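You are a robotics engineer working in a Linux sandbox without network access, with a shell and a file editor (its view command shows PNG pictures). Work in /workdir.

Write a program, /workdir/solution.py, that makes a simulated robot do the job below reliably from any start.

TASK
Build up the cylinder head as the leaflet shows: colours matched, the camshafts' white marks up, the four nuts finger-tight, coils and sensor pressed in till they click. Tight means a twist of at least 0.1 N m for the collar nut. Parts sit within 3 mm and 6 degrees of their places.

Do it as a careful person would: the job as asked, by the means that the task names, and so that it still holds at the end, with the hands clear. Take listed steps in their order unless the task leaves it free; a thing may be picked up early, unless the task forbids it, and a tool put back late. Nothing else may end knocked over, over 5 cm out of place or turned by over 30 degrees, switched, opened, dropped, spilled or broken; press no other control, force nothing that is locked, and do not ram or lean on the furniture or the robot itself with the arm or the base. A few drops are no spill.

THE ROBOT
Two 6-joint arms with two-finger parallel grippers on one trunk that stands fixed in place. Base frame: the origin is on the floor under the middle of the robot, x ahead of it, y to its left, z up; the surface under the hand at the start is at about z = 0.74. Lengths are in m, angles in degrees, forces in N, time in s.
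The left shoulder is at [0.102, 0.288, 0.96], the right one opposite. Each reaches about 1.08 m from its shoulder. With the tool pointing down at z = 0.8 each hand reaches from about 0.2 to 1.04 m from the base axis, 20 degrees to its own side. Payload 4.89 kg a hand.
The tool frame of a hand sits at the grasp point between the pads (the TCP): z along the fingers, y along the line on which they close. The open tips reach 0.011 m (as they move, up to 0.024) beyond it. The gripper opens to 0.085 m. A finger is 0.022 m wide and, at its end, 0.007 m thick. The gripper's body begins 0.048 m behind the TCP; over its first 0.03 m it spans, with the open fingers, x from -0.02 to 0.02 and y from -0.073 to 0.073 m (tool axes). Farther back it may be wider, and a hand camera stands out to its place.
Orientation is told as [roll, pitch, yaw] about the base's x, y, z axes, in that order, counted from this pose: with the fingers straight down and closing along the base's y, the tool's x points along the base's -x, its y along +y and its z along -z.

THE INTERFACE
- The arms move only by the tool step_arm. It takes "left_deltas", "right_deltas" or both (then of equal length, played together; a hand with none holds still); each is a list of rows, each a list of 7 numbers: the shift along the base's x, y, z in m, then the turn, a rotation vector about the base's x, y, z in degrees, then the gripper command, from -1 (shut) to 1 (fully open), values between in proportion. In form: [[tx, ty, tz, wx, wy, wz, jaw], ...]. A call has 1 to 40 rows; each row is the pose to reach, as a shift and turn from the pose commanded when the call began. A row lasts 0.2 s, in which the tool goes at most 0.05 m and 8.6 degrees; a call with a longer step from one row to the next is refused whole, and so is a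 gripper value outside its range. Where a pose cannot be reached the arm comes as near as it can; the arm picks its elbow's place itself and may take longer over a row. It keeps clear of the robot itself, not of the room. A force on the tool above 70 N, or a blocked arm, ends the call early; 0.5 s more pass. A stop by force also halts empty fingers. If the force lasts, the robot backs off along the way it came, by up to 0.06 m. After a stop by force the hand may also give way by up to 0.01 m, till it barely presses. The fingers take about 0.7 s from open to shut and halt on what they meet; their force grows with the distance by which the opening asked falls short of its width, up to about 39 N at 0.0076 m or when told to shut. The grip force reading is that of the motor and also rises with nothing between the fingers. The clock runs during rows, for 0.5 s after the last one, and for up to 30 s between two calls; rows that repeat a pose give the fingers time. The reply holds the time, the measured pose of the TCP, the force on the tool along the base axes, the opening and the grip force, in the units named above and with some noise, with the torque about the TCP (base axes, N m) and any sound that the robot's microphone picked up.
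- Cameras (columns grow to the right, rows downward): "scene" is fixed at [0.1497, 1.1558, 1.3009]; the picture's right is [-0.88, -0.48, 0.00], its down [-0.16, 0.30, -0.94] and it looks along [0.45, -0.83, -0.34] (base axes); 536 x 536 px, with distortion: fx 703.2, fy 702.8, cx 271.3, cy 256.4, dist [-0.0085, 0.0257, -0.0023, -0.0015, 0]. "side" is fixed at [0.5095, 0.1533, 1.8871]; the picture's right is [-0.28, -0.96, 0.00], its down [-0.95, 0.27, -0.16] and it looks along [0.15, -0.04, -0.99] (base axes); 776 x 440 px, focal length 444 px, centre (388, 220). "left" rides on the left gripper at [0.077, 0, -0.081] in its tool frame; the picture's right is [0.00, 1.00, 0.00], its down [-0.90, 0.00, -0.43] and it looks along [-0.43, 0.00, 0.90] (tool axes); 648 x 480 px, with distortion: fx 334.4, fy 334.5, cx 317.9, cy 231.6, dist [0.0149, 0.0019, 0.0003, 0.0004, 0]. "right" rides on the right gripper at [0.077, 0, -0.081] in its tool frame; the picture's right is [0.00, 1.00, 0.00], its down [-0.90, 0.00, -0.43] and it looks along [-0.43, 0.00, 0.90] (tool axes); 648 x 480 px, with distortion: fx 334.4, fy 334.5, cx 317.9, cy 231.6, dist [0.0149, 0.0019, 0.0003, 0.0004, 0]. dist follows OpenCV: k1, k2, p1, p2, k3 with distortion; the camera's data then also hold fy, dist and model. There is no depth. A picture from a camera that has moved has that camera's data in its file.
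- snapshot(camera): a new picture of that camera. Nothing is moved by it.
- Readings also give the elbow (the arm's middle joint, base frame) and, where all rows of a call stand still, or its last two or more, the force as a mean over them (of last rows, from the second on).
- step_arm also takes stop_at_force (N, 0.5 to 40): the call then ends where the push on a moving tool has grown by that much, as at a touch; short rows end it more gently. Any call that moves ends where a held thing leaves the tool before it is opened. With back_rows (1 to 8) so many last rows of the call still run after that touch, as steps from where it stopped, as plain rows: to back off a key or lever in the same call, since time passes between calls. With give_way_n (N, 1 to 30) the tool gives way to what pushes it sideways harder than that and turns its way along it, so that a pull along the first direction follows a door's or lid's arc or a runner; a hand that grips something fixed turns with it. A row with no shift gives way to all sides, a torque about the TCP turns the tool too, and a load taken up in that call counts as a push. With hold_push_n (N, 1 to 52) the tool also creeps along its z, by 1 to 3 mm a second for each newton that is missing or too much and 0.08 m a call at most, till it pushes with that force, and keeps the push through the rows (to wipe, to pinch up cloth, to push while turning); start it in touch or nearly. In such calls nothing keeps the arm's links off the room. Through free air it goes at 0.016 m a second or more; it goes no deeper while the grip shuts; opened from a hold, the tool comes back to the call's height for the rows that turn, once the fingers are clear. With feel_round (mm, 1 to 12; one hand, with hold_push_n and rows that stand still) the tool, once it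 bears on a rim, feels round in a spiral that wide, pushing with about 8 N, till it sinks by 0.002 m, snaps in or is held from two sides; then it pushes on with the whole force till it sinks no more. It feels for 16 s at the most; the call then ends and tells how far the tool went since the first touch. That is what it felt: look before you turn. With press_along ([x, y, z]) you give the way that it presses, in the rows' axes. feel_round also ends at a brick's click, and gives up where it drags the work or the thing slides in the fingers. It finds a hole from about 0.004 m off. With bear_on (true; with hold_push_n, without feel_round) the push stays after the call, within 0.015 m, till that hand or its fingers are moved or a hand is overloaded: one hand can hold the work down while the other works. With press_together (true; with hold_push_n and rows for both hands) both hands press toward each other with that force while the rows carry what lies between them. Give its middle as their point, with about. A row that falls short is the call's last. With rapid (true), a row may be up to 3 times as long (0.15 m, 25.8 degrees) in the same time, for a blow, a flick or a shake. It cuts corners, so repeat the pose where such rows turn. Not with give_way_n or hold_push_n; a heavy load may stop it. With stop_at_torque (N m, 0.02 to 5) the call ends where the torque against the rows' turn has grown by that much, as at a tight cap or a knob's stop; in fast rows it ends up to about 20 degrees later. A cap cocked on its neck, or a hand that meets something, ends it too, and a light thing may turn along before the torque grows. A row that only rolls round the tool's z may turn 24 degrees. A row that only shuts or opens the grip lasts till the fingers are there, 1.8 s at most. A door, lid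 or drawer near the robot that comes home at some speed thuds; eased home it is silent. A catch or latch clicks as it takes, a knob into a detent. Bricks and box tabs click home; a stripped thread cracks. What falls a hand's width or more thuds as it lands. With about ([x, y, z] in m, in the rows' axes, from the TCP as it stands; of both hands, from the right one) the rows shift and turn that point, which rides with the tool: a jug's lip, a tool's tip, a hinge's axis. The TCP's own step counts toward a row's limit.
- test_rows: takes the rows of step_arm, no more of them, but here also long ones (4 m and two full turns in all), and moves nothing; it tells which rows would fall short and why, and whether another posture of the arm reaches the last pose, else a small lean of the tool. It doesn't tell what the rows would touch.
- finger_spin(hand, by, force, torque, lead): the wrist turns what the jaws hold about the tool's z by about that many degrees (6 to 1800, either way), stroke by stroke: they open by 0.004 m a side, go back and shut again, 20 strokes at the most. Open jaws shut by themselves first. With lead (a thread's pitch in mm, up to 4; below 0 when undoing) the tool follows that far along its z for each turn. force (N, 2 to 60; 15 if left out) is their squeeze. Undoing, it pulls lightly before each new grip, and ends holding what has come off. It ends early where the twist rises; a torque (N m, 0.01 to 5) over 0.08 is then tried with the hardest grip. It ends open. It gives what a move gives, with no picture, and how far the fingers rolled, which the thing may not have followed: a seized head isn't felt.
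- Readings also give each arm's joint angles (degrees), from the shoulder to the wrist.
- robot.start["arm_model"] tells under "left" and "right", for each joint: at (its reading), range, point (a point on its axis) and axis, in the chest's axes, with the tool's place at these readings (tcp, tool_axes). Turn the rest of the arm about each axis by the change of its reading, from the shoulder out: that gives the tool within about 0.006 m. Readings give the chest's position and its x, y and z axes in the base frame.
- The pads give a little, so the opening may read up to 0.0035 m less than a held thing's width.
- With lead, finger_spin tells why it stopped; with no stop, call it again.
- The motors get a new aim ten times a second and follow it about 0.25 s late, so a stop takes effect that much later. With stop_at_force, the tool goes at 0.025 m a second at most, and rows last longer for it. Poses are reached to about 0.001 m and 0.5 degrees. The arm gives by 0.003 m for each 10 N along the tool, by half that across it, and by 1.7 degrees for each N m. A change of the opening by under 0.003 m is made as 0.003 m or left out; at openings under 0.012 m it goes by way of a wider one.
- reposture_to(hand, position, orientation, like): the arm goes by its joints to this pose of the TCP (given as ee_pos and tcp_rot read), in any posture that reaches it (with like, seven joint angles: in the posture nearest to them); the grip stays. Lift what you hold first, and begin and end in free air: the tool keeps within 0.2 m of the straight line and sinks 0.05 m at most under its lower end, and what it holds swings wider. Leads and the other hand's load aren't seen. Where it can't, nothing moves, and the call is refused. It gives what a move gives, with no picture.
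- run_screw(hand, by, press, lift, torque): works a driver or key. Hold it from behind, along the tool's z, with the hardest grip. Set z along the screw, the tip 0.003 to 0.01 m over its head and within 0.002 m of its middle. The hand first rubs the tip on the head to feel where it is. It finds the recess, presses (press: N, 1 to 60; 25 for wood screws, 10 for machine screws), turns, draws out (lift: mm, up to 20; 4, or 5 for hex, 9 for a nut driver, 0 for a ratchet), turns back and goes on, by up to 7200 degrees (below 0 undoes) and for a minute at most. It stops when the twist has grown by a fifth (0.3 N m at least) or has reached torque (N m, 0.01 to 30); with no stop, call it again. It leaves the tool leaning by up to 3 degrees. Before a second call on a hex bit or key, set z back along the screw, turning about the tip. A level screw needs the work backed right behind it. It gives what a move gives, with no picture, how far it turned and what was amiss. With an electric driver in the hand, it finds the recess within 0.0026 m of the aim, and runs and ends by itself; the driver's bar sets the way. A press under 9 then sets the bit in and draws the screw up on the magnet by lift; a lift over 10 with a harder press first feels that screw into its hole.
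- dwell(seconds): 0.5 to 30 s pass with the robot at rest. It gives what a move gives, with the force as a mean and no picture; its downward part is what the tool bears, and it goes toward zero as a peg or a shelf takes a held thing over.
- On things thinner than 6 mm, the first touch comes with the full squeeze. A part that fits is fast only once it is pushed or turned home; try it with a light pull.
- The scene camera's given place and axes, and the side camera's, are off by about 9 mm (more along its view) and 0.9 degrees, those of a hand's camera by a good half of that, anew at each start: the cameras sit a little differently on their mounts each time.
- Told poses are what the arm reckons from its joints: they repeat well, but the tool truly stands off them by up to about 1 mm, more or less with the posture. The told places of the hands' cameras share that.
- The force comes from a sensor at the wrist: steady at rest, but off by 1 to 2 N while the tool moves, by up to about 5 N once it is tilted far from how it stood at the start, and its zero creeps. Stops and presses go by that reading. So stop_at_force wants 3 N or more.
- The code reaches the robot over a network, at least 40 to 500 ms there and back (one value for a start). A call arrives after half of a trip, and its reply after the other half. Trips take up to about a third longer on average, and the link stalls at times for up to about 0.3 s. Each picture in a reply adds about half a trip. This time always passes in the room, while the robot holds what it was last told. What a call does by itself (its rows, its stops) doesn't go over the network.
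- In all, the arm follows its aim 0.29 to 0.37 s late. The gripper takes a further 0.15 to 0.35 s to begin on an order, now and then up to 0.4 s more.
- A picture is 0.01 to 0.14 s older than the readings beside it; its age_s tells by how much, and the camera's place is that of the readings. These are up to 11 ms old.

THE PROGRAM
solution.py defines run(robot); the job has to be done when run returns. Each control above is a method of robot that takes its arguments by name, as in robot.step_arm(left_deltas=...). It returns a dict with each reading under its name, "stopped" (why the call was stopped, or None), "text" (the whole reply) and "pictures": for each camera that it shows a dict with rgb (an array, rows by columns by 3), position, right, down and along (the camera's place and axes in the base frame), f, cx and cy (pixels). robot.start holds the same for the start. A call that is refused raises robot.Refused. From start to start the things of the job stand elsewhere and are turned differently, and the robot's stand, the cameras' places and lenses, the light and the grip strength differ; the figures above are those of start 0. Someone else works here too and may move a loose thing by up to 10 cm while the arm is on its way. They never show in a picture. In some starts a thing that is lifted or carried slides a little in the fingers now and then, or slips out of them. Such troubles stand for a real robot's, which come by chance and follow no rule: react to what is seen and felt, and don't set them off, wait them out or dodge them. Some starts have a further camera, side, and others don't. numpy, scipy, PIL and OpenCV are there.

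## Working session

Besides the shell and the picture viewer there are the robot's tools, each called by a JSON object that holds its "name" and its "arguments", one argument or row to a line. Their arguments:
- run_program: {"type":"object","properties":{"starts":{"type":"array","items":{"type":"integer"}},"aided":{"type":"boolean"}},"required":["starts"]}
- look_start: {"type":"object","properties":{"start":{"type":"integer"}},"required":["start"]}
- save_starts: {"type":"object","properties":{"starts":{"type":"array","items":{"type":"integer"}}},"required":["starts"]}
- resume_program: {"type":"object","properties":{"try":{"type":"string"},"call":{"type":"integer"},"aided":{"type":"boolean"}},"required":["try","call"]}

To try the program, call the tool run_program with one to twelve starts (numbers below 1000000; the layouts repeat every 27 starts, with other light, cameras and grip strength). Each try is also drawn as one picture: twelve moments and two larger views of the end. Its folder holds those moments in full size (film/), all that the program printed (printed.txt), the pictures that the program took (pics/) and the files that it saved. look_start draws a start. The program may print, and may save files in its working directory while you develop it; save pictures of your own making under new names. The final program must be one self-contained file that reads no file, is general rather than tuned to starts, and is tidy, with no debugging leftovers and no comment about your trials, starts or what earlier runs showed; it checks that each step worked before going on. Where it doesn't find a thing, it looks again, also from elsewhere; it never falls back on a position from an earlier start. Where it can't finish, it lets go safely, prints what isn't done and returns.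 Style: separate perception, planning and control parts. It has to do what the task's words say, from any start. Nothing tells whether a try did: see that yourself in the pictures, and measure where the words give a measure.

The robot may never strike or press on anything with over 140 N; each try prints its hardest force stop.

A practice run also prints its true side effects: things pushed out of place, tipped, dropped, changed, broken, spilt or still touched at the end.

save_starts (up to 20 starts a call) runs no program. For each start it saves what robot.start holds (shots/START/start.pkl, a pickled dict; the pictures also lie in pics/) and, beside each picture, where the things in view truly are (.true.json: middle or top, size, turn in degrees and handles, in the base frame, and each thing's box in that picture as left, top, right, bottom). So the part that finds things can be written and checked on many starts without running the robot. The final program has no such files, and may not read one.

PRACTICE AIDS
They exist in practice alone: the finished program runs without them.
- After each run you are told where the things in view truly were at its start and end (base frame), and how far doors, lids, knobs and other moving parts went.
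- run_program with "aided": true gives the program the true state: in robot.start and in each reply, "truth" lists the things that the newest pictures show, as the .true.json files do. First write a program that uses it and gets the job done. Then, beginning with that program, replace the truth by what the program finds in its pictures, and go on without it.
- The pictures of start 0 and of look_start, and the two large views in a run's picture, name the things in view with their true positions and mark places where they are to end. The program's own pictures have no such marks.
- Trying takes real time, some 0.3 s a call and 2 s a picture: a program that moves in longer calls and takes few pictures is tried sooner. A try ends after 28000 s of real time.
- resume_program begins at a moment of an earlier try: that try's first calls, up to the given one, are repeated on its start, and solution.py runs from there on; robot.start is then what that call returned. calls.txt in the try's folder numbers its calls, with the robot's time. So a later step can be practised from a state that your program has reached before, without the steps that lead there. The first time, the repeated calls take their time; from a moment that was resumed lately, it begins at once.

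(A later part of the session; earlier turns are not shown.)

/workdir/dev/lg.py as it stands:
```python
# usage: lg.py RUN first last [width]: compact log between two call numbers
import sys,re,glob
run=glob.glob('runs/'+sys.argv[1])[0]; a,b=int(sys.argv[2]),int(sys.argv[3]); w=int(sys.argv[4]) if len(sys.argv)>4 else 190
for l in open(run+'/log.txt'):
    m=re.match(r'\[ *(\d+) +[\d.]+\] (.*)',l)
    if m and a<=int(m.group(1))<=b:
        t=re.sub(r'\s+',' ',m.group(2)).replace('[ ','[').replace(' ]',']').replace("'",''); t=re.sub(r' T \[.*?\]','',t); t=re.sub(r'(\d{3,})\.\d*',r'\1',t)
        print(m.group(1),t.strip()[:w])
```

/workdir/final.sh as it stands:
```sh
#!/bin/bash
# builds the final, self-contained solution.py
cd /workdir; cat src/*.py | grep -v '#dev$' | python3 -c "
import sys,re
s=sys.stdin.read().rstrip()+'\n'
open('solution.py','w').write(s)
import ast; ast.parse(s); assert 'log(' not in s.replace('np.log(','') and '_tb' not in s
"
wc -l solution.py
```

{"name": "run_program", "arguments": {
  "starts": [147,148,149,150,151,152,153,154,155,156,157,158]
}}

```text
start 147: the program ran to its end; ended at 3174 s after 984 calls; force stops 0; side effects: th coil0 on the floor; picture: runs/021_start147/film.png
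truly, at the start (base frame, m): red-dot tappet middle [0.911, -0.012, 0.752], turned 169.0 degrees; red-dot tappet middle [0.673, 0.271, 0.752], turned -6.0 degrees; red-dot tappet middle [0.661, 0.154, 0.752], turned -166.0 degrees; red-dot tappet middle [0.621, 0.256, 0.752], turned -29.0 degrees; red-band camshaft middle [0.804, 0.242, 0.771], turned -90.0 degrees; blue-dot tappet middle [0.712, 0.365, 0.752], turned -20.0 degrees; blue-dot tappet middle [0.967, 0.049, 0.752], turned -32.0 degrees; blue-dot tappet middle [0.936, -0.073, 0.752], turned 135.0 degrees; blue-dot tappet middle [0.957, 0.189, 0.752], turned -50.0 degrees; blue-band camshaft middle [0.876, 0.242, 0.771], turned -90.0 degrees; bearing bridge middle [0.629, 0.017, 0.75], turned 11.0 degrees; bearing bridge middle [0.645, -0.44, 0.75], turned 83.0 degrees; collar nut middle [0.632, -0.128, 0.747], turned -66.0 degrees; collar nut middle [0.749, -0.197, 0.747], turned 30.0 degrees; collar nut middle [0.827, -0.236, 0.747], turned -172.0 degrees; collar nut middle [0.622, -0.202, 0.747], turned -113.0 degrees
truly, at the end (base frame, m): red-dot tappet middle [0.729, 0.037, 0.803], turned -64.0 degrees; red-dot tappet middle [0.729, 0.003, 0.803], turned -61.0 degrees; red-dot tappet middle [0.729, -0.087, 0.803], turned 115.0 degrees; red-dot tappet middle [0.729, -0.053, 0.803], turned -86.0 degrees; red-band camshaft middle [0.729, -0.032, 0.829], turned -90.0 degrees; blue-dot tappet middle [0.801, 0.003, 0.803], turned -134.0 degrees; blue-dot tappet middle [0.801, -0.053, 0.803], turned -7.0 degrees; blue-dot tappet middle [0.801, 0.037, 0.803], turned -143.0 degrees; blue-dot tappet middle [0.801, -0.087, 0.803], turned -134.0 degrees; blue-band camshaft middle [0.801, -0.033, 0.829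], turned -90.0 degrees; bearing bridge middle [0.765, 0.065, 0.839], turned 90.0 degrees; bearing bridge middle [0.765, -0.115, 0.839], turned 90.0 degrees; collar nut middle [0.825, 0.065, 0.856], turned -54.0 degrees; collar nut middle [0.705, 0.065, 0.856], turned -16.0 degrees; collar nut middle [0.825, -0.115, 0.856], turned -173.0 degrees; collar nut middle [0.705, -0.115, 0.856], turned 16.0 degrees
Stopped: the coil 2 could not be fitted: a coil can't be found.
Not done: coil 2

start 148: the program ran to its end; ended at 1556 s after 472 calls; force stops 0; side effects: none; picture: runs/021_start148/film.png
truly, at the start (base frame, m): red-dot tappet middle [0.617, 0.249, 0.752], turned 73.0 degrees; red-dot tappet middle [0.52, 0.267, 0.752], turned -56.0 degrees; red-dot tappet middle [0.524, 0.105, 0.752], turned 33.0 degrees; red-dot tappet middle [0.814, -0.072, 0.752], turned -117.0 degrees; red-band camshaft middle [0.746, 0.282, 0.771], turned -108.0 degrees; blue-dot tappet middle [0.618, 0.388, 0.752], turned -170.0 degrees; blue-dot tappet middle [0.586, 0.14, 0.752], turned 50.0 degrees; blue-dot tappet middle [0.549, 0.204, 0.752], turned -53.0 degrees; blue-dot tappet middle [0.589, 0.08, 0.752], turned 159.0 degrees; blue-band camshaft middle [0.865, 0.242, 0.759], turned -104.0 degrees; bearing bridge middle [0.875, -0.028, 0.75], turned 171.0 degrees; bearing bridge middle [0.573, -0.046, 0.75], turned -141.0 degrees; collar nut middle [0.69, -0.362, 0.747], turned -58.0 degrees; collar nut middle [0.652, -0.127, 0.747], turned -100.0 degrees; collar nut middle [0.622, -0.204, 0.747], turned 100.0 degrees; collar nut middle [0.886, -0.265, 0.747], turned 92.0 degrees
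truly, at the end (base frame, m): red-dot tappet middle [0.679, 0.053, 0.803], turned 91.0 degrees; red-dot tappet middle [0.679, -0.003, 0.803], turned -50.0 degrees; red-dot tappet middle [0.679, -0.037, 0.803], turned 98.0 degrees; red-dot tappet middle [0.679, 0.087, 0.803], turned -17.0 degrees; red-band camshaft middle [0.679, 0.017, 0.829], turned -90.0 degrees; blue-dot tappet middle [0.751, -0.003, 0.803], turned 117.0 degrees; blue-dot tappet middle [0.751, -0.037, 0.803], turned 116.0 degrees; blue-dot tappet middle [0.751, 0.053, 0.803], turned -34.0 degrees; blue-dot tappet middle [0.751, 0.087, 0.803], turned -133.0 degrees; blue-band camshaft middle [0.751, 0.017, 0.829], turned -90.0 degrees; bearing bridge middle [0.716, -0.065, 0.839], turned 90.0 degrees; bearing bridge middle [0.716, 0.115, 0.839], turned -90.0 degrees; collar nut middle [0.655, -0.065, 0.856], turned -18.0 degrees; collar nut middle [0.775, 0.115, 0.856], turned -55.0 degrees; collar nut middle [0.655, 0.115, 0.856], turned 101.0 degrees; collar nut middle [0.775, -0.065, 0.856], turned 94.0 degrees
The cylinder head is built up.

start 149: the program ran to its end; ended at 1842 s after 572 calls; force stops 0; side effects: none; picture: runs/021_start149/film.png
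truly, at the start (base frame, m): red-dot tappet middle [0.611, 0.288, 0.752], turned -168.0 degrees; red-dot tappet middle [0.699, 0.405, 0.752], turned -15.0 degrees; red-dot tappet middle [0.669, 0.361, 0.752], turned -97.0 degrees; red-dot tappet middle [0.782, -0.151, 0.752], turned 98.0 degrees; red-band camshaft middle [0.834, 0.284, 0.771], turned -86.0 degrees; blue-dot tappet middle [0.72, 0.292, 0.752], turned -49.0 degrees; blue-dot tappet middle [0.676, 0.085, 0.752], turned -18.0 degrees; blue-dot tappet middle [0.666, 0.154, 0.752], turned 79.0 degrees; blue-dot tappet middle [0.719, 0.188, 0.752], turned -43.0 degrees; blue-band camshaft middle [0.987, 0.24, 0.759], turned 80.0 degrees; bearing bridge middle [0.927, -0.102, 0.75], turned 104.0 degrees; bearing bridge middle [0.878, -0.207, 0.75], turned -81.0 degrees; collar nut middle [0.721, -0.239, 0.747], turned -28.0 degrees; collar nut middle [0.682, -0.254, 0.747], turned 20.0 degrees; collar nut middle [0.698, -0.049, 0.747], turned 132.0 degrees; collar nut middle [1.112, -0.323, 0.747], turned 71.0 degrees
truly, at the end (base frame, m): red-dot tappet middle [0.779, -0.037, 0.803], turned 104.0 degrees; red-dot tappet middle [0.779, -0.003, 0.803], turned -90.0 degrees; red-dot tappet middle [0.779, 0.053, 0.803], turned -163.0 degrees; red-dot tappet middle [0.779, 0.087, 0.803], turned 172.0 degrees; red-band camshaft middle [0.779, 0.016, 0.829], turned -90.0 degrees; blue-dot tappet middle [0.851, -0.003, 0.803], turned -114.0 degrees; blue-dot tappet middle [0.851, 0.087, 0.803], turned -97.0 degrees; blue-dot tappet middle [0.851, 0.053, 0.803], turned 22.0 degrees; blue-dot tappet middle [0.851, -0.037, 0.803], turned 172.0 degrees; blue-band camshaft middle [0.851, 0.017, 0.829],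 turned -90.0 degrees; bearing bridge middle [0.816, 0.115, 0.839], turned 90.0 degrees; bearing bridge middle [0.815, -0.065, 0.839], turned -90.0 degrees; collar nut middle [0.755, 0.115, 0.856], turned -18.0 degrees; collar nut middle [0.875, -0.065, 0.856], turned 20.0 degrees; collar nut middle [0.875, 0.115, 0.856], turned -82.0 degrees; collar nut middle [0.755, -0.065, 0.856], turned 72.0 degrees
The cylinder head is built up.

start 150: the program ran to its end; ended at 2222 s after 619 calls; force stops 0; side effects: none; picture: runs/021_start150/film.png
truly, at the start (base frame, m): red-dot tappet middle [0.645, 0.299, 0.752], turned 101.0 degrees; red-dot tappet middle [0.704, 0.147, 0.752], turned -136.0 degrees; red-dot tappet middle [0.616, 0.15, 0.752], turned -60.0 degrees; red-dot tappet middle [0.695, -0.032, 0.752], turned -172.0 degrees; red-band camshaft middle [0.745, 0.308, 0.759], turned 81.0 degrees; blue-dot tappet middle [0.66, 0.223, 0.752], turned -90.0 degrees; blue-dot tappet middle [0.639, 0.367, 0.752], turned 144.0 degrees; blue-dot tappet middle [1.005, 0.339, 0.752], turned 11.0 degrees; blue-dot tappet middle [0.681, 0.088, 0.752], turned 147.0 degrees; blue-band camshaft middle [0.926, 0.292, 0.771], turned -90.0 degrees; bearing bridge middle [0.951, 0.005, 0.75], turned -16.0 degrees; bearing bridge middle [0.663, -0.178, 0.75], turned 13.0 degrees; collar nut middle [0.72, -0.092, 0.747], turned 46.0 degrees; collar nut middle [0.632, -0.013, 0.747], turned 131.0 degrees; collar nut middle [0.737, -0.333, 0.747], turned 121.0 degrees; collar nut middle [0.863, -0.304, 0.747], turned -9.0 degrees
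truly, at the end (base frame, m): red-dot tappet middle [0.779, -0.003, 0.803], turned 42.0 degrees; red-dot tappet middle [0.779, -0.037, 0.803], turned -46.0 degrees; red-dot tappet middle [0.779, 0.053, 0.803], turned -37.0 degrees; red-dot tappet middle [0.779, 0.087, 0.803], turned -89.0 degrees; red-band camshaft middle [0.779, 0.017, 0.829], turned -90.0 degrees; blue-dot tappet middle [0.851, -0.037, 0.803], turned -40.0 degrees; blue-dot tappet middle [0.851, -0.003, 0.803], turned 78.0 degrees; blue-dot tappet middle [0.851, 0.053, 0.803], turned -51.0 degrees; blue-dot tappet middle [0.851, 0.087, 0.803], turned 73.0 degrees; blue-band camshaft middle [0.851, 0.017, 0.829], turned -90.0 degrees; bearing bridge middle [0.815, -0.065, 0.839], turned 90.0 degrees; bearing bridge middle [0.815, 0.115, 0.839], turned 90.0 degrees; collar nut middle [0.875, 0.115, 0.856], turned 159.0 degrees; collar nut middle [0.755, 0.115, 0.856], turned 117.0 degrees; collar nut middle [0.755, -0.065, 0.856], turned 150.0 degrees; collar nut middle [0.875, -0.065, 0.856], turned -25.0 degrees
The cylinder head is built up.

start 151: the program ran to its end; ended at 1739 s after 527 calls; force stops 0; side effects: none; picture: runs/021_start151/film.png
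truly, at the start (base frame, m): red-dot tappet middle [0.573, 0.107, 0.752], turned 75.0 degrees; red-dot tappet middle [0.63, 0.179, 0.752], turned -104.0 degrees; red-dot tappet middle [0.54, 0.205, 0.752], turned -50.0 degrees; red-dot tappet middle [0.62, -0.136, 0.752], turned -66.0 degrees; red-band camshaft middle [0.584, 0.454, 0.759], turned -131.0 degrees; blue-dot tappet middle [0.555, 0.299, 0.752], turned 159.0 degrees; blue-dot tappet middle [0.952, 0.12, 0.752], turned -42.0 degrees; blue-dot tappet middle [0.844, 0.106, 0.752], turned -76.0 degrees; blue-dot tappet middle [0.553, -0.075, 0.752], turned 140.0 degrees; blue-band camshaft middle [0.817, 0.304, 0.771], turned -99.0 degrees; bearing bridge middle [0.673, -0.195, 0.75], turned -97.0 degrees; bearing bridge middle [0.818, -0.382, 0.75], turned 101.0 degrees; collar nut middle [0.841, 0.042, 0.747], turned 130.0 degrees; collar nut middle [0.545, -0.23, 0.747], turned 91.0 degrees; collar nut middle [0.895, -0.177, 0.747], turned 20.0 degrees; collar nut middle [0.605, -0.051, 0.747], turned 112.0 degrees
truly, at the end (base frame, m): red-dot tappet middle [0.679, 0.087, 0.803], turned 4.0 degrees; red-dot tappet middle [0.679, -0.037, 0.803], turned -163.0 degrees; red-dot tappet middle [0.679, -0.003, 0.803], turned -91.0 degrees; red-dot tappet middle [0.679, 0.053, 0.803], turned -78.0 degrees; red-band camshaft middle [0.679, 0.017, 0.829], turned -90.0 degrees; blue-dot tappet middle [0.751, -0.003, 0.803], turned 99.0 degrees; blue-dot tappet middle [0.751, 0.053, 0.803], turned -83.0 degrees; blue-dot tappet middle [0.751, 0.087, 0.803], turned -149.0 degrees; blue-dot tappet middle [0.751, -0.037, 0.803], turned 90.0 degrees; blue-band camshaft middle [0.751, 0.017, 0.829], turned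 -90.0 degrees; bearing bridge middle [0.716, 0.115, 0.839], turned -90.0 degrees; bearing bridge middle [0.715, -0.066, 0.839], turned -90.0 degrees; collar nut middle [0.775, 0.115, 0.856], turned 123.0 degrees; collar nut middle [0.655, -0.065, 0.856], turned 100.0 degrees; collar nut middle [0.775, -0.065, 0.856], turned 36.0 degrees; collar nut middle [0.655, 0.115, 0.856], turned -124.0 degrees
The cylinder head is built up.

start 152: the program ran to its end; ended at 1715 s after 511 calls; force stops 0; side effects: none; picture: runs/021_start152/film.png
truly, at the start (base frame, m): red-dot tappet middle [0.432, 0.04, 0.752], turned 175.0 degrees; red-dot tappet middle [0.322, -0.084, 0.752], turned 158.0 degrees; red-dot tappet middle [0.326, -0.233, 0.752], turned 49.0 degrees; red-dot tappet middle [0.33, 0.053, 0.752], turned 80.0 degrees; red-band camshaft middle [0.504, 0.042, 0.771], turned -90.0 degrees; blue-dot tappet middle [0.371, -0.002, 0.752], turned -90.0 degrees; blue-dot tappet middle [0.699, 0.03, 0.752], turned -78.0 degrees; blue-dot tappet middle [0.309, 0.112, 0.752], turned -77.0 degrees; blue-dot tappet middle [0.383, 0.179, 0.752], turned -63.0 degrees; blue-band camshaft middle [0.576, 0.042, 0.771], turned -90.0 degrees; bearing bridge middle [0.434, -0.435, 0.75], turned 74.0 degrees; bearing bridge middle [0.468, -0.64, 0.75], turned -117.0 degrees; collar nut middle [0.352, -0.666, 0.747], turned -88.0 degrees; collar nut middle [0.311, -0.513, 0.747], turned 48.0 degrees; collar nut middle [0.643, -0.301, 0.747], turned -152.0 degrees; collar nut middle [0.472, -0.363, 0.747], turned 166.0 degrees
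truly, at the end (base frame, m): red-dot tappet middle [0.429, -0.163, 0.803], turned 35.0 degrees; red-dot tappet middle [0.429, -0.253, 0.803], turned -6.0 degrees; red-dot tappet middle [0.429, -0.197, 0.803], turned 20.0 degrees; red-dot tappet middle [0.429, -0.287, 0.803], turned -52.0 degrees; red-band camshaft middle [0.429, -0.233, 0.829], turned -90.0 degrees; blue-dot tappet middle [0.501, -0.163, 0.803], turned -36.0 degrees; blue-dot tappet middle [0.501, -0.287, 0.803], turned 168.0 degrees; blue-dot tappet middle [0.501, -0.197, 0.803], turned -77.0 degrees; blue-dot tappet middle [0.501, -0.253, 0.803], turned -64.0 degrees; blue-band camshaft middle [0.501, -0.233, 0.829], turned -90.0 degrees; bearing bridge middle [0.465, -0.135, 0.839], turned 91.0 degrees; bearing bridge middle [0.466, -0.315, 0.839], turned -90.0 degrees; collar nut middle [0.525, -0.315, 0.856], turned -26.0 degrees; collar nut middle [0.405, -0.315, 0.856], turned 55.0 degrees; collar nut middle [0.405, -0.135, 0.856], turned -154.0 degrees; collar nut middle [0.525, -0.135, 0.856], turned -85.0 degrees
AttributeError: 'bool' object has no attribute 'any'

start 153: the program ran to its end; ended at 1730 s after 504 calls; force stops 0; side effects: none; picture: runs/021_start153/film.png
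truly, at the start (base frame, m): red-dot tappet middle [0.629, 0.1, 0.752], turned -86.0 degrees; red-dot tappet middle [0.632, -0.012, 0.752], turned -7.0 degrees; red-dot tappet middle [0.693, 0.141, 0.752], turned -35.0 degrees; red-dot tappet middle [0.643, -0.17, 0.752], turned 3.0 degrees; red-band camshaft middle [0.805, 0.135, 0.771], turned -86.0 degrees; blue-dot tappet middle [0.639, 0.166, 0.752], turned -10.0 degrees; blue-dot tappet middle [0.904, -0.017, 0.752], turned -77.0 degrees; blue-dot tappet middle [0.572, 0.014, 0.752], turned -3.0 degrees; blue-dot tappet middle [0.697, 0.038, 0.752], turned -114.0 degrees; blue-band camshaft middle [0.877, 0.141, 0.771], turned -86.0 degrees; bearing bridge middle [0.783, -0.315, 0.75], turned 84.0 degrees; bearing bridge middle [0.906, -0.178, 0.75], turned 171.0 degrees; collar nut middle [0.597, -0.306, 0.747], turned 58.0 degrees; collar nut middle [0.967, -0.3, 0.747], turned 84.0 degrees; collar nut middle [0.901, -0.295, 0.747], turned -91.0 degrees; collar nut middle [0.659, -0.306, 0.747], turned -53.0 degrees
truly, at the end (base frame, m): red-dot tappet middle [0.729, -0.097, 0.803], turned -57.0 degrees; red-dot tappet middle [0.729, -0.187, 0.803], turned 61.0 degrees; red-dot tappet middle [0.729, -0.153, 0.803], turned -3.0 degrees; red-dot tappet middle [0.729, -0.063, 0.803], turned 81.0 degrees; red-band camshaft middle [0.729, -0.133, 0.829], turned -90.0 degrees; blue-dot tappet middle [0.801, -0.153, 0.803], turned 7.0 degrees; blue-dot tappet middle [0.801, -0.063, 0.803], turned -31.0 degrees; blue-dot tappet middle [0.801, -0.097, 0.803], turned 27.0 degrees; blue-dot tappet middle [0.801, -0.187, 0.803], turned -67.0 degrees; blue-band camshaft middle [0.801, -0.133, 0.829], turned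 -90.0 degrees; bearing bridge middle [0.765, -0.215, 0.839], turned 90.0 degrees; bearing bridge middle [0.765, -0.035, 0.839], turned 90.0 degrees; collar nut middle [0.705, -0.215, 0.856], turned 29.0 degrees; collar nut middle [0.825, -0.215, 0.856], turned 96.0 degrees; collar nut middle [0.705, -0.035, 0.856], turned -92.0 degrees; collar nut middle [0.825, -0.035, 0.856], turned -23.0 degrees
The cylinder head is built up.

start 154: the program ran to its end; ended at 2414 s after 676 calls; force stops 0; side effects: none; picture: runs/021_start154/film.png
truly, at the start (base frame, m): red-dot tappet middle [0.751, 0.247, 0.752], turned 63.0 degrees; red-dot tappet middle [0.722, 0.151, 0.752], turned -73.0 degrees; red-dot tappet middle [0.709, -0.038, 0.752], turned -90.0 degrees; red-dot tappet middle [0.682, -0.111, 0.752], turned -58.0 degrees; red-band camshaft middle [0.867, 0.246, 0.771], turned -88.0 degrees; blue-dot tappet middle [0.698, 0.045, 0.752], turned 65.0 degrees; blue-dot tappet middle [0.687, 0.208, 0.752], turned -178.0 degrees; blue-dot tappet middle [0.745, 0.337, 0.752], turned -53.0 degrees; blue-dot tappet middle [0.671, -0.206, 0.752], turned 174.0 degrees; blue-band camshaft middle [0.939, 0.249, 0.771], turned -88.0 degrees; bearing bridge middle [0.971, -0.005, 0.75], turned -121.0 degrees; bearing bridge middle [0.785, -0.412, 0.75], turned 85.0 degrees; collar nut middle [0.756, -0.178, 0.747], turned -3.0 degrees; collar nut middle [0.687, -0.466, 0.747], turned 41.0 degrees; collar nut middle [0.757, -0.269, 0.747], turned -21.0 degrees; collar nut middle [0.717, -0.26, 0.747], turned 63.0 degrees
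truly, at the end (base frame, m): red-dot tappet middle [0.779, -0.053, 0.803], turned 163.0 degrees; red-dot tappet middle [0.779, 0.003, 0.803], turned -42.0 degrees; red-dot tappet middle [0.779, 0.037, 0.803], turned -1.0 degrees; red-dot tappet middle [0.779, -0.087, 0.803], turned 24.0 degrees; red-band camshaft middle [0.779, -0.033, 0.829], turned -90.0 degrees; blue-dot tappet middle [0.851, 0.037, 0.803], turned -12.0 degrees; blue-dot tappet middle [0.851, 0.003, 0.803], turned -158.0 degrees; blue-dot tappet middle [0.851, -0.053, 0.803], turned -126.0 degrees; blue-dot tappet middle [0.851, -0.087, 0.803], turned -107.0 degrees; blue-band camshaft middle [0.851, -0.034, 0.829], turned -90.0 degrees; bearing bridge middle [0.815, -0.115, 0.839], turned 90.0 degrees; bearing bridge middle [0.815, 0.064, 0.839], turned 90.0 degrees; collar nut middle [0.875, 0.065, 0.856], turned 65.0 degrees; collar nut middle [0.755, -0.115, 0.856], turned 56.0 degrees; collar nut middle [0.755, 0.065, 0.856], turned -18.0 degrees; collar nut middle [0.875, -0.115, 0.856], turned 69.0 degrees
Stopped: the coil 1 could not be fitted: a coil has moved.
Not done: coil 1, coil 2

start 155: the program ran to its end; ended at 1847 s after 560 calls; force stops 0; side effects: none; picture: runs/021_start155/film.png
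truly, at the start (base frame, m): red-dot tappet middle [0.722, 0.322, 0.752], turned -168.0 degrees; red-dot tappet middle [0.649, 0.094, 0.752], turned -90.0 degrees; red-dot tappet middle [0.76, 0.274, 0.752], turned -130.0 degrees; red-dot tappet middle [0.679, 0.027, 0.752], turned -5.0 degrees; red-band camshaft middle [0.907, 0.216, 0.771], turned -72.0 degrees; blue-dot tappet middle [0.793, 0.154, 0.752], turned -25.0 degrees; blue-dot tappet middle [0.717, 0.373, 0.752], turned -106.0 degrees; blue-dot tappet middle [0.947, -0.021, 0.752], turned 51.0 degrees; blue-dot tappet middle [0.717, 0.182, 0.752], turned 87.0 degrees; blue-band camshaft middle [0.976, 0.238, 0.771], turned -72.0 degrees; bearing bridge middle [0.768, -0.171, 0.75], turned -91.0 degrees; bearing bridge middle [0.977, -0.193, 0.75], turned -145.0 degrees; collar nut middle [0.695, 0.137, 0.747], turned 15.0 degrees; collar nut middle [0.658, -0.146, 0.747], turned 104.0 degrees; collar nut middle [0.706, -0.39, 0.747], turned -156.0 degrees; collar nut middle [0.709, -0.079, 0.747], turned -173.0 degrees
truly, at the end (base frame, m): red-dot tappet middle [0.779, -0.053, 0.803], turned 132.0 degrees; red-dot tappet middle [0.779, -0.087, 0.803], turned -172.0 degrees; red-dot tappet middle [0.779, 0.003, 0.803], turned 176.0 degrees; red-dot tappet middle [0.779, 0.037, 0.803], turned -75.0 degrees; red-band camshaft middle [0.779, -0.033, 0.829], turned -90.0 degrees; blue-dot tappet middle [0.851, 0.037, 0.803], turned -114.0 degrees; blue-dot tappet middle [0.851, 0.003, 0.803], turned 146.0 degrees; blue-dot tappet middle [0.851, -0.053, 0.803], turned 40.0 degrees; blue-dot tappet middle [0.851, -0.087, 0.803], turned 143.0 degrees; blue-band camshaft middle [0.851, -0.033, 0.829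], turned -90.0 degrees; bearing bridge middle [0.816, -0.115, 0.839], turned -90.0 degrees; bearing bridge middle [0.815, 0.065, 0.839], turned -90.0 degrees; collar nut middle [0.875, -0.115, 0.856], turned -26.0 degrees; collar nut middle [0.755, 0.065, 0.856], turned 116.0 degrees; collar nut middle [0.875, 0.065, 0.856], turned 126.0 degrees; ignition coil middle [0.815, -0.07, 0.827], turned -147.0 degrees
The cylinder head is built up.

start 156: the program ran to its end; ended at 1928 s after 603 calls; force stops 0; side effects: none; picture: runs/021_start156/film.png
truly, at the start (base frame, m): red-dot tappet middle [0.644, 0.053, 0.752], turned 111.0 degrees; red-dot tappet middle [0.999, 0.161, 0.752], turned -172.0 degrees; red-dot tappet middle [1.001, 0.09, 0.752], turned 64.0 degrees; red-dot tappet middle [0.735, 0.132, 0.752], turned 174.0 degrees; red-band camshaft middle [0.854, 0.192, 0.771], turned -90.0 degrees; blue-dot tappet middle [0.975, -0.037, 0.752], turned -69.0 degrees; blue-dot tappet middle [0.668, 0.169, 0.752], turned -175.0 degrees; blue-dot tappet middle [0.737, 0.219, 0.752], turned 97.0 degrees; blue-dot tappet middle [0.745, 0.294, 0.752], turned -100.0 degrees; blue-band camshaft middle [0.926, 0.192, 0.771], turned -90.0 degrees; bearing bridge middle [0.793, -0.524, 0.75], turned 36.0 degrees; bearing bridge middle [0.868, -0.268, 0.75], turned 141.0 degrees; collar nut middle [0.754, -0.262, 0.747], turned -158.0 degrees; collar nut middle [0.971, -0.371, 0.747], turned 65.0 degrees; collar nut middle [0.629, -0.129, 0.747], turned -59.0 degrees; collar nut middle [1.028, -0.362, 0.747], turned 174.0 degrees
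truly, at the end (base frame, m): red-dot tappet middle [0.779, -0.013, 0.803], turned 174.0 degrees; red-dot tappet middle [0.779, -0.103, 0.803], turned -135.0 degrees; red-dot tappet middle [0.779, -0.047, 0.803], turned 98.0 degrees; red-dot tappet middle [0.779, -0.137, 0.803], turned -130.0 degrees; red-band camshaft middle [0.779, -0.083, 0.829], turned -90.0 degrees; blue-dot tappet middle [0.851, -0.103, 0.803], turned -41.0 degrees; blue-dot tappet middle [0.851, -0.013, 0.803], turned -123.0 degrees; blue-dot tappet middle [0.851, -0.137, 0.803], turned -23.0 degrees; blue-dot tappet middle [0.851, -0.047, 0.803], turned 173.0 degrees; blue-band camshaft middle [0.851, -0.083, 0.829], turned -90.0 degrees; bearing bridge middle [0.815, -0.165, 0.839], turned 90.0 degrees; bearing bridge middle [0.816, 0.015, 0.839], turned 90.0 degrees; collar nut middle [0.755, 0.015, 0.856], turned -139.0 degrees; collar nut middle [0.875, -0.165, 0.856], turned 92.0 degrees; collar nut middle [0.875, 0.015, 0.856], turned -56.0 degrees; collar nut middle [0.755, -0.165, 0.856], turned 166.0 degrees
The cylinder head is built up.

start 157: the program ran to its end; ended at 2427 s after 615 calls; force stops 0; side effects: none; picture: runs/021_start157/film.png
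truly, at the start (base frame, m): red-dot tappet middle [0.588, 0.263, 0.752], turned 27.0 degrees; red-dot tappet middle [0.563, 0.035, 0.752], turned -119.0 degrees; red-dot tappet middle [0.541, 0.314, 0.752], turned 17.0 degrees; red-dot tappet middle [0.58, 0.402, 0.752], turned -95.0 degrees; red-band camshaft middle [0.778, 0.303, 0.771], turned -104.0 degrees; blue-dot tappet middle [0.605, 0.209, 0.752], turned -113.0 degrees; blue-dot tappet middle [0.661, 0.215, 0.752], turned -49.0 degrees; blue-dot tappet middle [0.644, 0.294, 0.752], turned -88.0 degrees; blue-dot tappet middle [0.552, 0.093, 0.752], turned -107.0 degrees; blue-band camshaft middle [0.9, 0.242, 0.759], turned 81.0 degrees; bearing bridge middle [0.86, -0.033, 0.75], turned -158.0 degrees; bearing bridge middle [0.906, -0.35, 0.75], turned -179.0 degrees; collar nut middle [0.676, -0.368, 0.747], turned -135.0 degrees; collar nut middle [0.567, -0.385, 0.747], turned 25.0 degrees; collar nut middle [0.879, -0.186, 0.747], turned -73.0 degrees; collar nut middle [0.763, -0.39, 0.747], turned 128.0 degrees
truly, at the end (base frame, m): red-dot tappet middle [0.679, -0.037, 0.803], turned -69.0 degrees; red-dot tappet middle [0.679, 0.087, 0.803], turned 178.0 degrees; red-dot tappet middle [0.679, 0.053, 0.803], turned -45.0 degrees; red-dot tappet middle [0.679, -0.003, 0.803], turned -172.0 degrees; red-band camshaft middle [0.679, 0.017, 0.829], turned -90.0 degrees; blue-dot tappet middle [0.751, 0.053, 0.803], turned -163.0 degrees; blue-dot tappet middle [0.751, -0.037, 0.803], turned -132.0 degrees; blue-dot tappet middle [0.751, -0.003, 0.803], turned -153.0 degrees; blue-dot tappet middle [0.751, 0.087, 0.803], turned -169.0 degrees; blue-band camshaft middle [0.751, 0.017, 0.829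], turned -90.0 degrees; bearing bridge middle [0.715, 0.115, 0.839], turned -90.0 degrees; bearing bridge middle [0.715, -0.065, 0.839], turned -90.0 degrees; collar nut middle [0.655, 0.115, 0.856], turned -137.0 degrees; collar nut middle [0.775, -0.065, 0.856], turned 36.0 degrees; collar nut middle [0.775, 0.115, 0.856], turned -39.0 degrees; collar nut middle [0.655, -0.065, 0.856], turned 163.0 degrees
Stopped: the coil 2 could not be fitted: a coil has moved.
Not done: coil 2

start 158: the program ran to its end; ended at 1681 s after 473 calls; force stops 0; side effects: none; picture: runs/021_start158/film.png
truly, at the start (base frame, m): red-dot tappet middle [0.666, 0.254, 0.752], turned -42.0 degrees; red-dot tappet middle [0.732, 0.269, 0.752], turned -85.0 degrees; red-dot tappet middle [0.927, 0.094, 0.752], turned 24.0 degrees; red-dot tappet middle [0.665, 0.162, 0.752], turned 2.0 degrees; red-band camshaft middle [0.855, 0.301, 0.771], turned -96.0 degrees; blue-dot tappet middle [0.629, 0.395, 0.752], turned -7.0 degrees; blue-dot tappet middle [0.629, -0.015, 0.752], turned -124.0 degrees; blue-dot tappet middle [0.754, 0.408, 0.752], turned 40.0 degrees; blue-dot tappet middle [0.835, -0.158, 0.752], turned -75.0 degrees; blue-band camshaft middle [0.927, 0.293, 0.771], turned -96.0 degrees; bearing bridge middle [0.729, -0.407, 0.75], turned -56.0 degrees; bearing bridge middle [0.947, -0.099, 0.75], turned 147.0 degrees; collar nut middle [0.737, -0.185, 0.747], turned 14.0 degrees; collar nut middle [0.87, -0.234, 0.747], turned 118.0 degrees; collar nut middle [0.702, 0.076, 0.747], turned 32.0 degrees; collar nut middle [0.706, -0.294, 0.747], turned -166.0 degrees
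truly, at the end (base frame, m): red-dot tappet middle [0.779, -0.003, 0.803], turned -99.0 degrees; red-dot tappet middle [0.779, 0.053, 0.803], turned -141.0 degrees; red-dot tappet middle [0.779, 0.087, 0.803], turned 112.0 degrees; red-dot tappet middle [0.779, -0.037, 0.803], turned -75.0 degrees; red-band camshaft middle [0.779, 0.017, 0.829], turned -90.0 degrees; blue-dot tappet middle [0.851, -0.003, 0.803], turned -84.0 degrees; blue-dot tappet middle [0.851, -0.037, 0.803], turned -64.0 degrees; blue-dot tappet middle [0.851, 0.053, 0.803], turned -27.0 degrees; blue-dot tappet middle [0.851, 0.087, 0.803], turned 39.0 degrees; blue-band camshaft middle [0.851, 0.018, 0.829], turned -90.0 degrees; bearing bridge middle [0.815, -0.065, 0.839], turned -90.0 degrees; bearing bridge middle [0.816, 0.115, 0.839], turned 90.0 degrees; collar nut middle [0.755, 0.115, 0.856], turned 12.0 degrees; collar nut middle [0.875, -0.065, 0.856], turned 126.0 degrees; collar nut middle [0.875, 0.115, 0.856], turned 5.0 degrees; collar nut middle [0.755, -0.065, 0.856], turned -153.0 degrees
The cylinder head is built up.
```

```bash
cd /workdir
tail -12 runs/021_start152/log.txt | cut -c1-170; python3 dev/sum.py 021 | tr '\n' ' ' | sed 's/=====/\n/g; s/021_start//g; s/real time [0-9]* cpu [0-9]*//g; s/ stage / s/g' | sed 's/  */ /g' | cut -c1-620
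```

```text
                 ~~~~~~~~~~~~^^^^^^^^^^^^^^^^^^^^^^^^^^^^^^^^^^^^^^^^^^^^^^^^^^^^^^^^^^^^^^^^^^^^^^^^^^^^^
  File "solution.py", line 1314, in fallen
    for thing in Dragnet(survey, near, lambda places: self.to_edge(places) > -0.02).candidates(kind, starts)]
                 ~~~~~~~~~~~~~~~~~~~~~~~~~~~~~~~~~~~~~~~~~~~~~~~~~~~~~~~~~~~~~~~~~~~~~~~~~~~~~^^^^^^^^^^^^^^
  File "solution.py", line 1239, in candidates
    poses = self.resting_poses(kind)
  File "solution.py", line 1220, in resting_poses
    places, shape = self.places[possible.any(1)], kind.skin - kind.middle
                                ^^^^^^^^^^^^
AttributeError: 'bool' object has no attribute 'any'

[511 1714.6] real time 1548 cpu 104

 147 layout 12 #red tappet 1: <133> SLIP <148> FOUND red tappet [899 9.44 751] [0.04 -0. 1.] 0.73 s0 #nut 4: <376> SLIP <389> FOUND nut [674 -112 747] [-0.02 -0.01 1.] 0.86 s0 <391> SHOVE nut [674 -112 747] [-2.31 -67 0.] left 0.0 30 <409> FOUND nut [683 -135 746] [-0.02 -0. 1.] 0.88 s0 <415> TROUBLE no free way <422> TROUBLE no free way <431> MISSED False 0.0189 0.014400000000000001 <434> TROUBLE no free way <447> FOUND nut [683 -135 747] [-0.01 0.01 1.] 0.93 s0 <455> MISSED False 0.0192 0.014400000000000001 <489> MISSED False 0.0178 0.014400000000000001 <590> SLIP <618> SLID [-0.22 0.55 0.65 -0.35 -1.44 0.93] #
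 148 layout 13 #blue tappet 4: <109> FOUND blue tappet [531 409 751] [0.01 0.01 1.] 0.81 s0 #coil 2: <472> 
 149 layout 14 #blue tappet 2: <74> SLIP <87> FOUND blue tappet [722 184 752] [0.03 -0.01 1.] 0.79 s0 <98> SLIP <111> FOUND blue tappet [696 125 752] [0. -0. 1.] 0.85 s0 #blue tappet 3: <138> SLID [0.62 0.05 2.26 -0.07 2.46 0.] #nut 1: <360> FELT ROUND [-0.21 0.1 8.9] [0.6 -1. 2.7] True #coil 1: <491> TROUBLE a has moved <502> SLID [-0.83 0.07 1.17 0.07 -4.65 -0.02] #coil 2: <572> 
 150 layout 15 <72> found {'coil': 1} head [814 24 805] [array([0.24, -0.08, -0.06]), array([-0.24, 0.08, 0.06])] #nut 3: <390> FELT ROUND [-4.79 -1.69 7.21] [0.8 -2.1 10.] False #sensor: <422> TROUBLE a has moved <455> FOUND sensor [701 232 752] [1. 0. 0.01] 0.77 s0 #coil 1: <489> MISSED True 0.0465 0.03 <502> FOUND coil [811 -362 752] [-1. 0. 0.06] 0.64 s0 <535> FOUND coil [704 240 753] [1. -0. 0.06] 0.75 s0 #coil 2: <619> 
 151 layout 16 #sensor: <401> SLID [-0.55 0.03 2.2 -0.07 0.16 -0.01] #coil 1: <429> SLIP <441> FOUND coil [918 -102 752] [-1. 0. 0.06] 0.74 s0 #coil 2: <527> 
 152 layout 17 #blue tappet 4: <113> FOUND blue tappet [282 165 751] [0.01 0.01 1.] 0.82 s0 #red tappet 1: <140> SLIP <153> FOUND red tappet [369 -211 752] [-0.02 -0.02 1.] 0.85 s0 <162> SLIP <174> FOUND red tappet [335 -107 751] [0.01 0. -1.] 0.79 s0 #sensor: <500> MISSED False 0.0 0.023600000000000003 <503> TROUBLE the right arm did not get to its pose (the arm fell short) <504> TROUBLE the right arm did not get to its pose (None) <505> TROUBLE the right arm did not get to its pose (None) <506> TROUBLE the right arm did not get to its pose (None) <> if not globals().get('_DROPS'): return _fill(self, seat) <> At
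 153 layout 18 #red tappet 3: <167> FELT ROUND [0.27 -0.21 0.23] [-0.4 0.3 1.] True #blue camshaft: <221> TROUBLE a has moved #coil 2: <504> 
 154 layout 19 #red tappet 4: <179> SLIP <193> FOUND red tappet [721 84 752] [1. 0. 0.01] 0.71 s0 <224> FOUND red tappet [704 191 752] [1. -0. 0.] 0.78 s0 #red camshaft: <309> TRUE UP 4.66042489901291 stroke 4.7 opening 0.0234 leans [24. 19] #bridge 1: <341> FOUND bridge [727 -419 749] [-0.01 -0. 1.] 0.84 s0 #bridge 2: <370> SLIP <386> FOUND bridge [1017 74 749] [0.01 0. 1.] 0.84 s0 #nut 1: <444> FELT ROUND [-2.91 0.28 7.2] [0.7 -1. 1.3] True #coil 1: <537> TROUBLE a has moved <543> TROUBLE a has moved <549> TROUBLE a has moved <675> TROUBLE the 1 could not be fitted: a has moved <> if not globals().get('_DROPS')
 155 layout 20 #bridge 2: <315> FOUND bridge [707 -191 750] [0.02 0. 1.] 0.89 s0 #nut 2: <375> FOUND nut [658 -146 747] [-0.01 0.02 1.] 0.9 s0 #coil 2: <560> 
 156 layout 21 #blue camshaft: <272> TROUBLE a has moved #coil 2: <603> 
 157 layout 22 #blue tappet 4: <107> SLIP <129> FOUND blue tappet [645 291 751] [-0. 0. 1.] 0.74 s1 #red camshaft: <305> TRUE UP 15 stroke 15 opening 0.0234 leans [15. 30] #nut 4: <413> FELT ROUND [-3.09 1.59 6.83] [0.5 -0.7 0.2] True #sensor: <435> FELT ROUND [0.1 -1.73 1.43] [-3.3 0.9 4.5] True #coil 2: <476> TROUBLE a has moved <482> TROUBLE a has moved <488> TROUBLE a has moved <614> TROUBLE the 2 could not be fitted: a has moved <> if not globals().get('_DROPS'): return _fill(self, seat) <> raise Trouble(f"the {seat.name} could not be fitted: {last}") <> <run_path>.Trouble: the 2 could not be fitted: a has m
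 158 layout 23 #bridge 1: <249> FOUND bridge [1009 -127 749] [0.05 0. 1.] 0.87 s0 #bridge 2: <281> FELT ROUND [-0.08 -0.19 1.2] [0.6 0.1 -1.2] True #coil 1: <407> SLID [-0.89 -0.04 1.36 0.23 0.27 -0.01] #coil 2: <473> 
```

```bash
cd /workdir; for r in 154 157; do grep -n -B7 "TROUBLE a coil has moved" runs/021_start$r/log.txt | grep -v '    \. [lr] ' | cut -c1-170 | sed -n '1,22p'; echo; done
```

```text
806-[534 1830.4] inspected coil [1006.98 -118.13  755.35] [ 1.   -0.    0.03]
807-[534 1830.4] == coil 1 right cost 6.8 final False lean 30 32 to [0.96 0.26 0.06]
808-[535 1835.3]     .  r 1  [ 988.4 -151.1  845.8] [ 12.4 -25.   17.3] F [-0.6  0.5 -0.6] T [-0.06 -0.11 -0.05] w 46.4 0.1 
809-[536 1842.2]     .  r 30  [1024.2  -98.   813.1] [  16.5   25.9 -143.4] F [ 0.1  0.3 -1.2] T [-0.07 -0.08 -0.05] w 46.4 0.1 
810-[537 1842.2]     . look right 133
811-[537 1842.2]       track coil 1 0.62 133 [ 1.73  1.89 -2.31  0.36 -0.62 -0.01]
812-[537 1842.2]       track coil 2 0.57 258 [ 0.08 -0.13 -0.12  0.06 -0.11  0.16]
813:[537 1842.2] TROUBLE a coil has moved
--
818-[540 1855.8] inspected coil [1007.07 -117.88  755.  ] [ 1.   -0.    0.03]
819-[540 1855.8] == coil 1 right cost 6.9 final False lean 31 32 to [0.96 0.26 0.06]
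820-[541 1860.6]     .  r 1  [ 989.3 -151.2  845.1] [ 12.3 -25.3  17.4] F [ 0.3  0.5 -1. ] T [-0.03 -0.03 -0.01] w 46.4 0.0 
821-[542 1867.5]     .  r 30  [1024.9  -97.4  812.9] [  16.7   26.1 -143.3] F [ 0.3  0.  -1.1] T [-0.03 -0.08 -0.04] w 46.4 0.1 
822-[543 1867.5]     . look right 135
823-[543 1867.5]       track coil 1 0.64 132 [ 1.85  1.75 -1.48  0.38 -0.67 -0.08]
824-[543 1867.5]       track coil 2 0.6 257 [-0.13 -0.26 -0.6  -0.01  0.03  0.05]
825:[543 1867.5] TROUBLE a coil has moved
--
830-[546 1881.0] inspected coil [1006.98 -117.96  755.12] [ 1.   -0.    0.03]
831-[546 1881.0] == coil 1 right cost 6.8 final False lean 31 32 to [0.96 0.26 0.06]
832-[547 1885.7]     .  r 1  [ 988.9 -151.2  845.1] [ 12.6 -25.4  17.2] F [ 0.   0.9 -0.8] T [-0.09 -0.06 -0.04] w 46.4 0.0 
833-[548 1892.5]     .  r 30  [1024.9  -98.1  812.7] [  16.6   26.  -143.6] F [ 0.4  0.5 -1.3] T [-0.1  -0.08 -0.07] w 46.4 0.0 

728-[472 1640.6] == coil 2 right cost 1.4 final False lean 0 3 to [1.   0.   0.06]
729-[473 1649.0]     .  l 28  [ 328.2  688.2 1179.9] [ 0.   0.2 45.1] F [-0.4 -0.9 -0.3] T [ 0.16 -0.03 -0.05] w 85.1 0.0 
730-[474 1650.8]     .  r 1  [ 328.7 -687.7 1180.2] [  0.3   0.  -44.9] F [-0.5  0.4  0. ] T [-0.04 -0.07 -0.01] w 45.6 0.0 
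731-[475 1658.9]     .  r 37  [ 591.6 -303.8  816.1] [ 0.2 -0.4 96.4] F [-0.3  0.1  0.7] T [ 0.01 -0.04  0.  ] w 45.6 0.0 
732-[476 1658.9]     . look right 118
733-[476 1658.9]       track coil 1 0.79 126 [ 0.26 -1.28 -2.29 -3.79 -0.44  0.18]
734-[476 1658.9]       track coil 2 0.76 261 [-0.03  0.09 -0.13  0.08  0.01 -0.06]
735:[476 1658.9] TROUBLE a coil has moved
--
740-[479 1675.7] inspected coil [ 587.56 -270.8   755.92] [ 1.   -0.    0.01]
741-[479 1675.7] == coil 2 right cost 1.4 final False lean 1 3 to [1.   0.   0.06]
742-[480 1684.2]     .  l 28  [ 328.5  688.4 1180.5] [ 0.  -0.2 45. ] F [-0.1 -1.1 -0.6] T [ 0.21 -0.03 -0.04] w 85.1 0.0 
743-[481 1692.3]     .  r 37  [ 592.  -304.3  816.5] [ 0.2  0.4 96.4] F [-0.8  0.4  1.2] T [-0.04 -0.12  0.  ] w 45.6 0.0 
744-[482 1692.3]     . look right 120
745-[482 1692.3]       track coil 1 0.78 126 [ 0.58 -1.37 -2.63 -3.05 -0.35  0.19]
746-[482 1692.3]       track coil 2 0.72 261 [-0.11  0.12 -0.16  0.08  0.   -0.06]
747:[482 1692.3] TROUBLE a coil has moved
--
752-[485 1709.1] inspected coil [ 587.5  -270.85  755.86] [ 1.   -0.    0.01]
753-[485 1709.1] == coil 2 right cost 1.4 final False lean 0 3 to [1.   0.   0.06]
754-[486 1717.6]     .  l 28  [ 328.7  688.5 1180. ] [ 0.1  0.3 45.1] F [-0.3 -0.9 -0.2] T [ 0.16 -0.04 -0.06] w 85.1 0.1 
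755-[487 1725.7]     .  r 37  [ 592.  -304.3  816.5] [ 0.1  0.2 96.7] F [-1.1  0.9  0.7] T [-0.12 -0.15 -0.01] w 45.6 0.1 
```

```bash
cd /workdir; python3 dev/lg.py 021_start152 490 511 215 | grep -v "^ *File\|~~~" | head -42
```

```text
490 . r 1 [367 85.5 771] [0. -0.7 -0.2] F [0.4 1.1 -0.4] w 30.2 0.1
491 . r 4 [367 85.5 816] [0.1 -0.7 -0.2] F [0.2 1.2 -0.6] w 30.2 0.0
492 . r 1 [367 85.5 815] [0. -0.7 -0.2] F [0. 1.2 -0.6] w 85.3 0.1
493 . r 28 [344 78.7 833] [-11.2 6.8 164] F [-0.3 1.1 -0.6] w 85.3 0.1
494 . r 4 [341 77.2 834] [-9.7 10.1 179] F [-0.2 1.4 -0.4] w 85.3 0.0
495 . look right 122
495 track sensor 1 0.76 99 [0.42 -2.62 -0.08 -0. 0.18 -0.09]
495 inspected sensor [374 82.5 752] [1. 0. 0.]
495 == sensor right cost 3.4 final True lean 60 30 to [0. 0. 1.]
496 . r 1 [341 77.2 834] [-9.8 10.1 179] F [-0.2 1.4 -0.4] w 39.6 0.1
497 . r 10 [351 83.1 798] [0.1 60.1 179] F [-2. -0.3 0.3] w 39.6 0.0
498 . look right 123
498 track sensor 1 0.78 99 [-0.22 -0.02 -0.32 -0. 0.38 0.11]
498 track sensor 2 0.77 198 [0.12 0.04 -0.23 -0.01 -0.04 0.03]
498 last look [-0.11 0.07 -0.68]
499 . r 7 {stop_at_force: 5} [351 83.3 795] [0. 60.1 179] F [-2. -0.4 0.] w 39.6 0.0 right hand out of reach, approached as far as the arm can: row 1 (row 1: the arm would meet the robots body; short by 0.005 m and 0.0 
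500 . r 1 [351 83.3 795] [0.1 60.1 179] F [-2.1 -0.6 -0.2] w 0.0 39.1
500 MISSED False 0.0 0.023600000000000003
501 . r 1 [351 83.3 795] [0.1 60.1 179] F [-2.1 -0.3 0.2] w 40.0 0.2
502 . r 4 [351 83.3 840] [0. 60.1 179] F [-2. -0.4 -0.5] w 40.0 0.1
503 . r 29 [337 -381 1044] [-17.3 -16.9 47.] F [-0.4 0.7 -1.] w 40.0 0.0 right hand out of reach, approached as far as the arm can: row 24 (row 24: the arm would meet the robots body; short by 0.014 m and 4.0 degrees)
503 TROUBLE the right arm did not get to its pose (the arm fell short)
504 . r 17 [337 -381 1044] [-17.3 -16.9 47.1] F [-0.4 0.6 -1.2] w 40.0 0.1 right hand out of reach, approached as far as the arm can: row 1 (row 1: the arm would meet the robots body; short by 0.01 m and 3.0 degrees)
504 TROUBLE the right arm did not get to its pose (None)
505 . r 17 [337 -381 1044] [-17.3 -16.9 47.1] F [-0.4 0.8 -1.2] w 40.0 0.1 right hand out of reach, approached as far as the arm can: row 1 (row 1: the arm would meet the robots body; short by 0.01 m and 3.0 degrees)
505 TROUBLE the right arm did not get to its pose (None)
506 . r 17 [337 -381 1044] [-17.3 -16.9 47.1] F [-0.5 0.5 -1.3] w 40.0 0.1 right hand out of reach, approached as far as the arm can: row 1 (row 1: the arm would meet the robots body; short by 0.01 m and 3.0 degrees)
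506 TROUBLE the right arm did not get to its pose (None)
507 . r 17 [337 -381 1044] [-17.3 -16.9 47.1] F [-0.4 0.6 -1.2] w 40.0 0.0 right hand out of reach, approached as far as the arm can: row 1 (row 1: the arm would meet the robots body; short by 0.01 m and 3.0 degrees)
507 TROUBLE the right arm did not get to its pose (None)
508 . r 17 [337 -381 1044] [-17.3 -16.9 47.1] F [-0.4 0.7 -1.1] w 40.0 0.0 right hand out of reach, approached as far as the arm can: row 1 (row 1: the arm would meet the robots body; short by 0.01 m and 3.0 degrees)
508 TROUBLE the right arm did not get to its pose (None)
509 . r 17 [337 -381 1044] [-17.3 -16.9 47.1] F [-0.3 0.9 -1.2] w 40.0 0.0 right hand out of reach, approached as far as the arm can: row 1 (row 1: the arm would meet the robots body; short by 0.01 m and 3.0 degrees)
509 TROUBLE the right arm did not get to its pose (None)
510 . r 17 [337 -381 1044] [-17.3 -16.9 47.1] F [-0.1 0.3 -1.2] w 40.0 0.1 right hand out of reach, approached as far as the arm can: row 1 (row 1: the arm would meet the robots body; short by 0.01 m and 3.0 degrees)
510 TROUBLE the right arm did not get to its pose (None)
511 . r 17 [337 -381 1044] [-17.3 -16.9 47.1] F [-0.3 0.7 -1.1] w 40.0 0.1 right hand out of reach, approached as far as the arm can: row 1 (row 1: the arm would meet the robots body; short by 0.01 m and 3.0 degrees)
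511 TROUBLE the right arm did not get to its pose (None)
511 Traceback (most recent call last):
511 real time 1548 cpu 104
```

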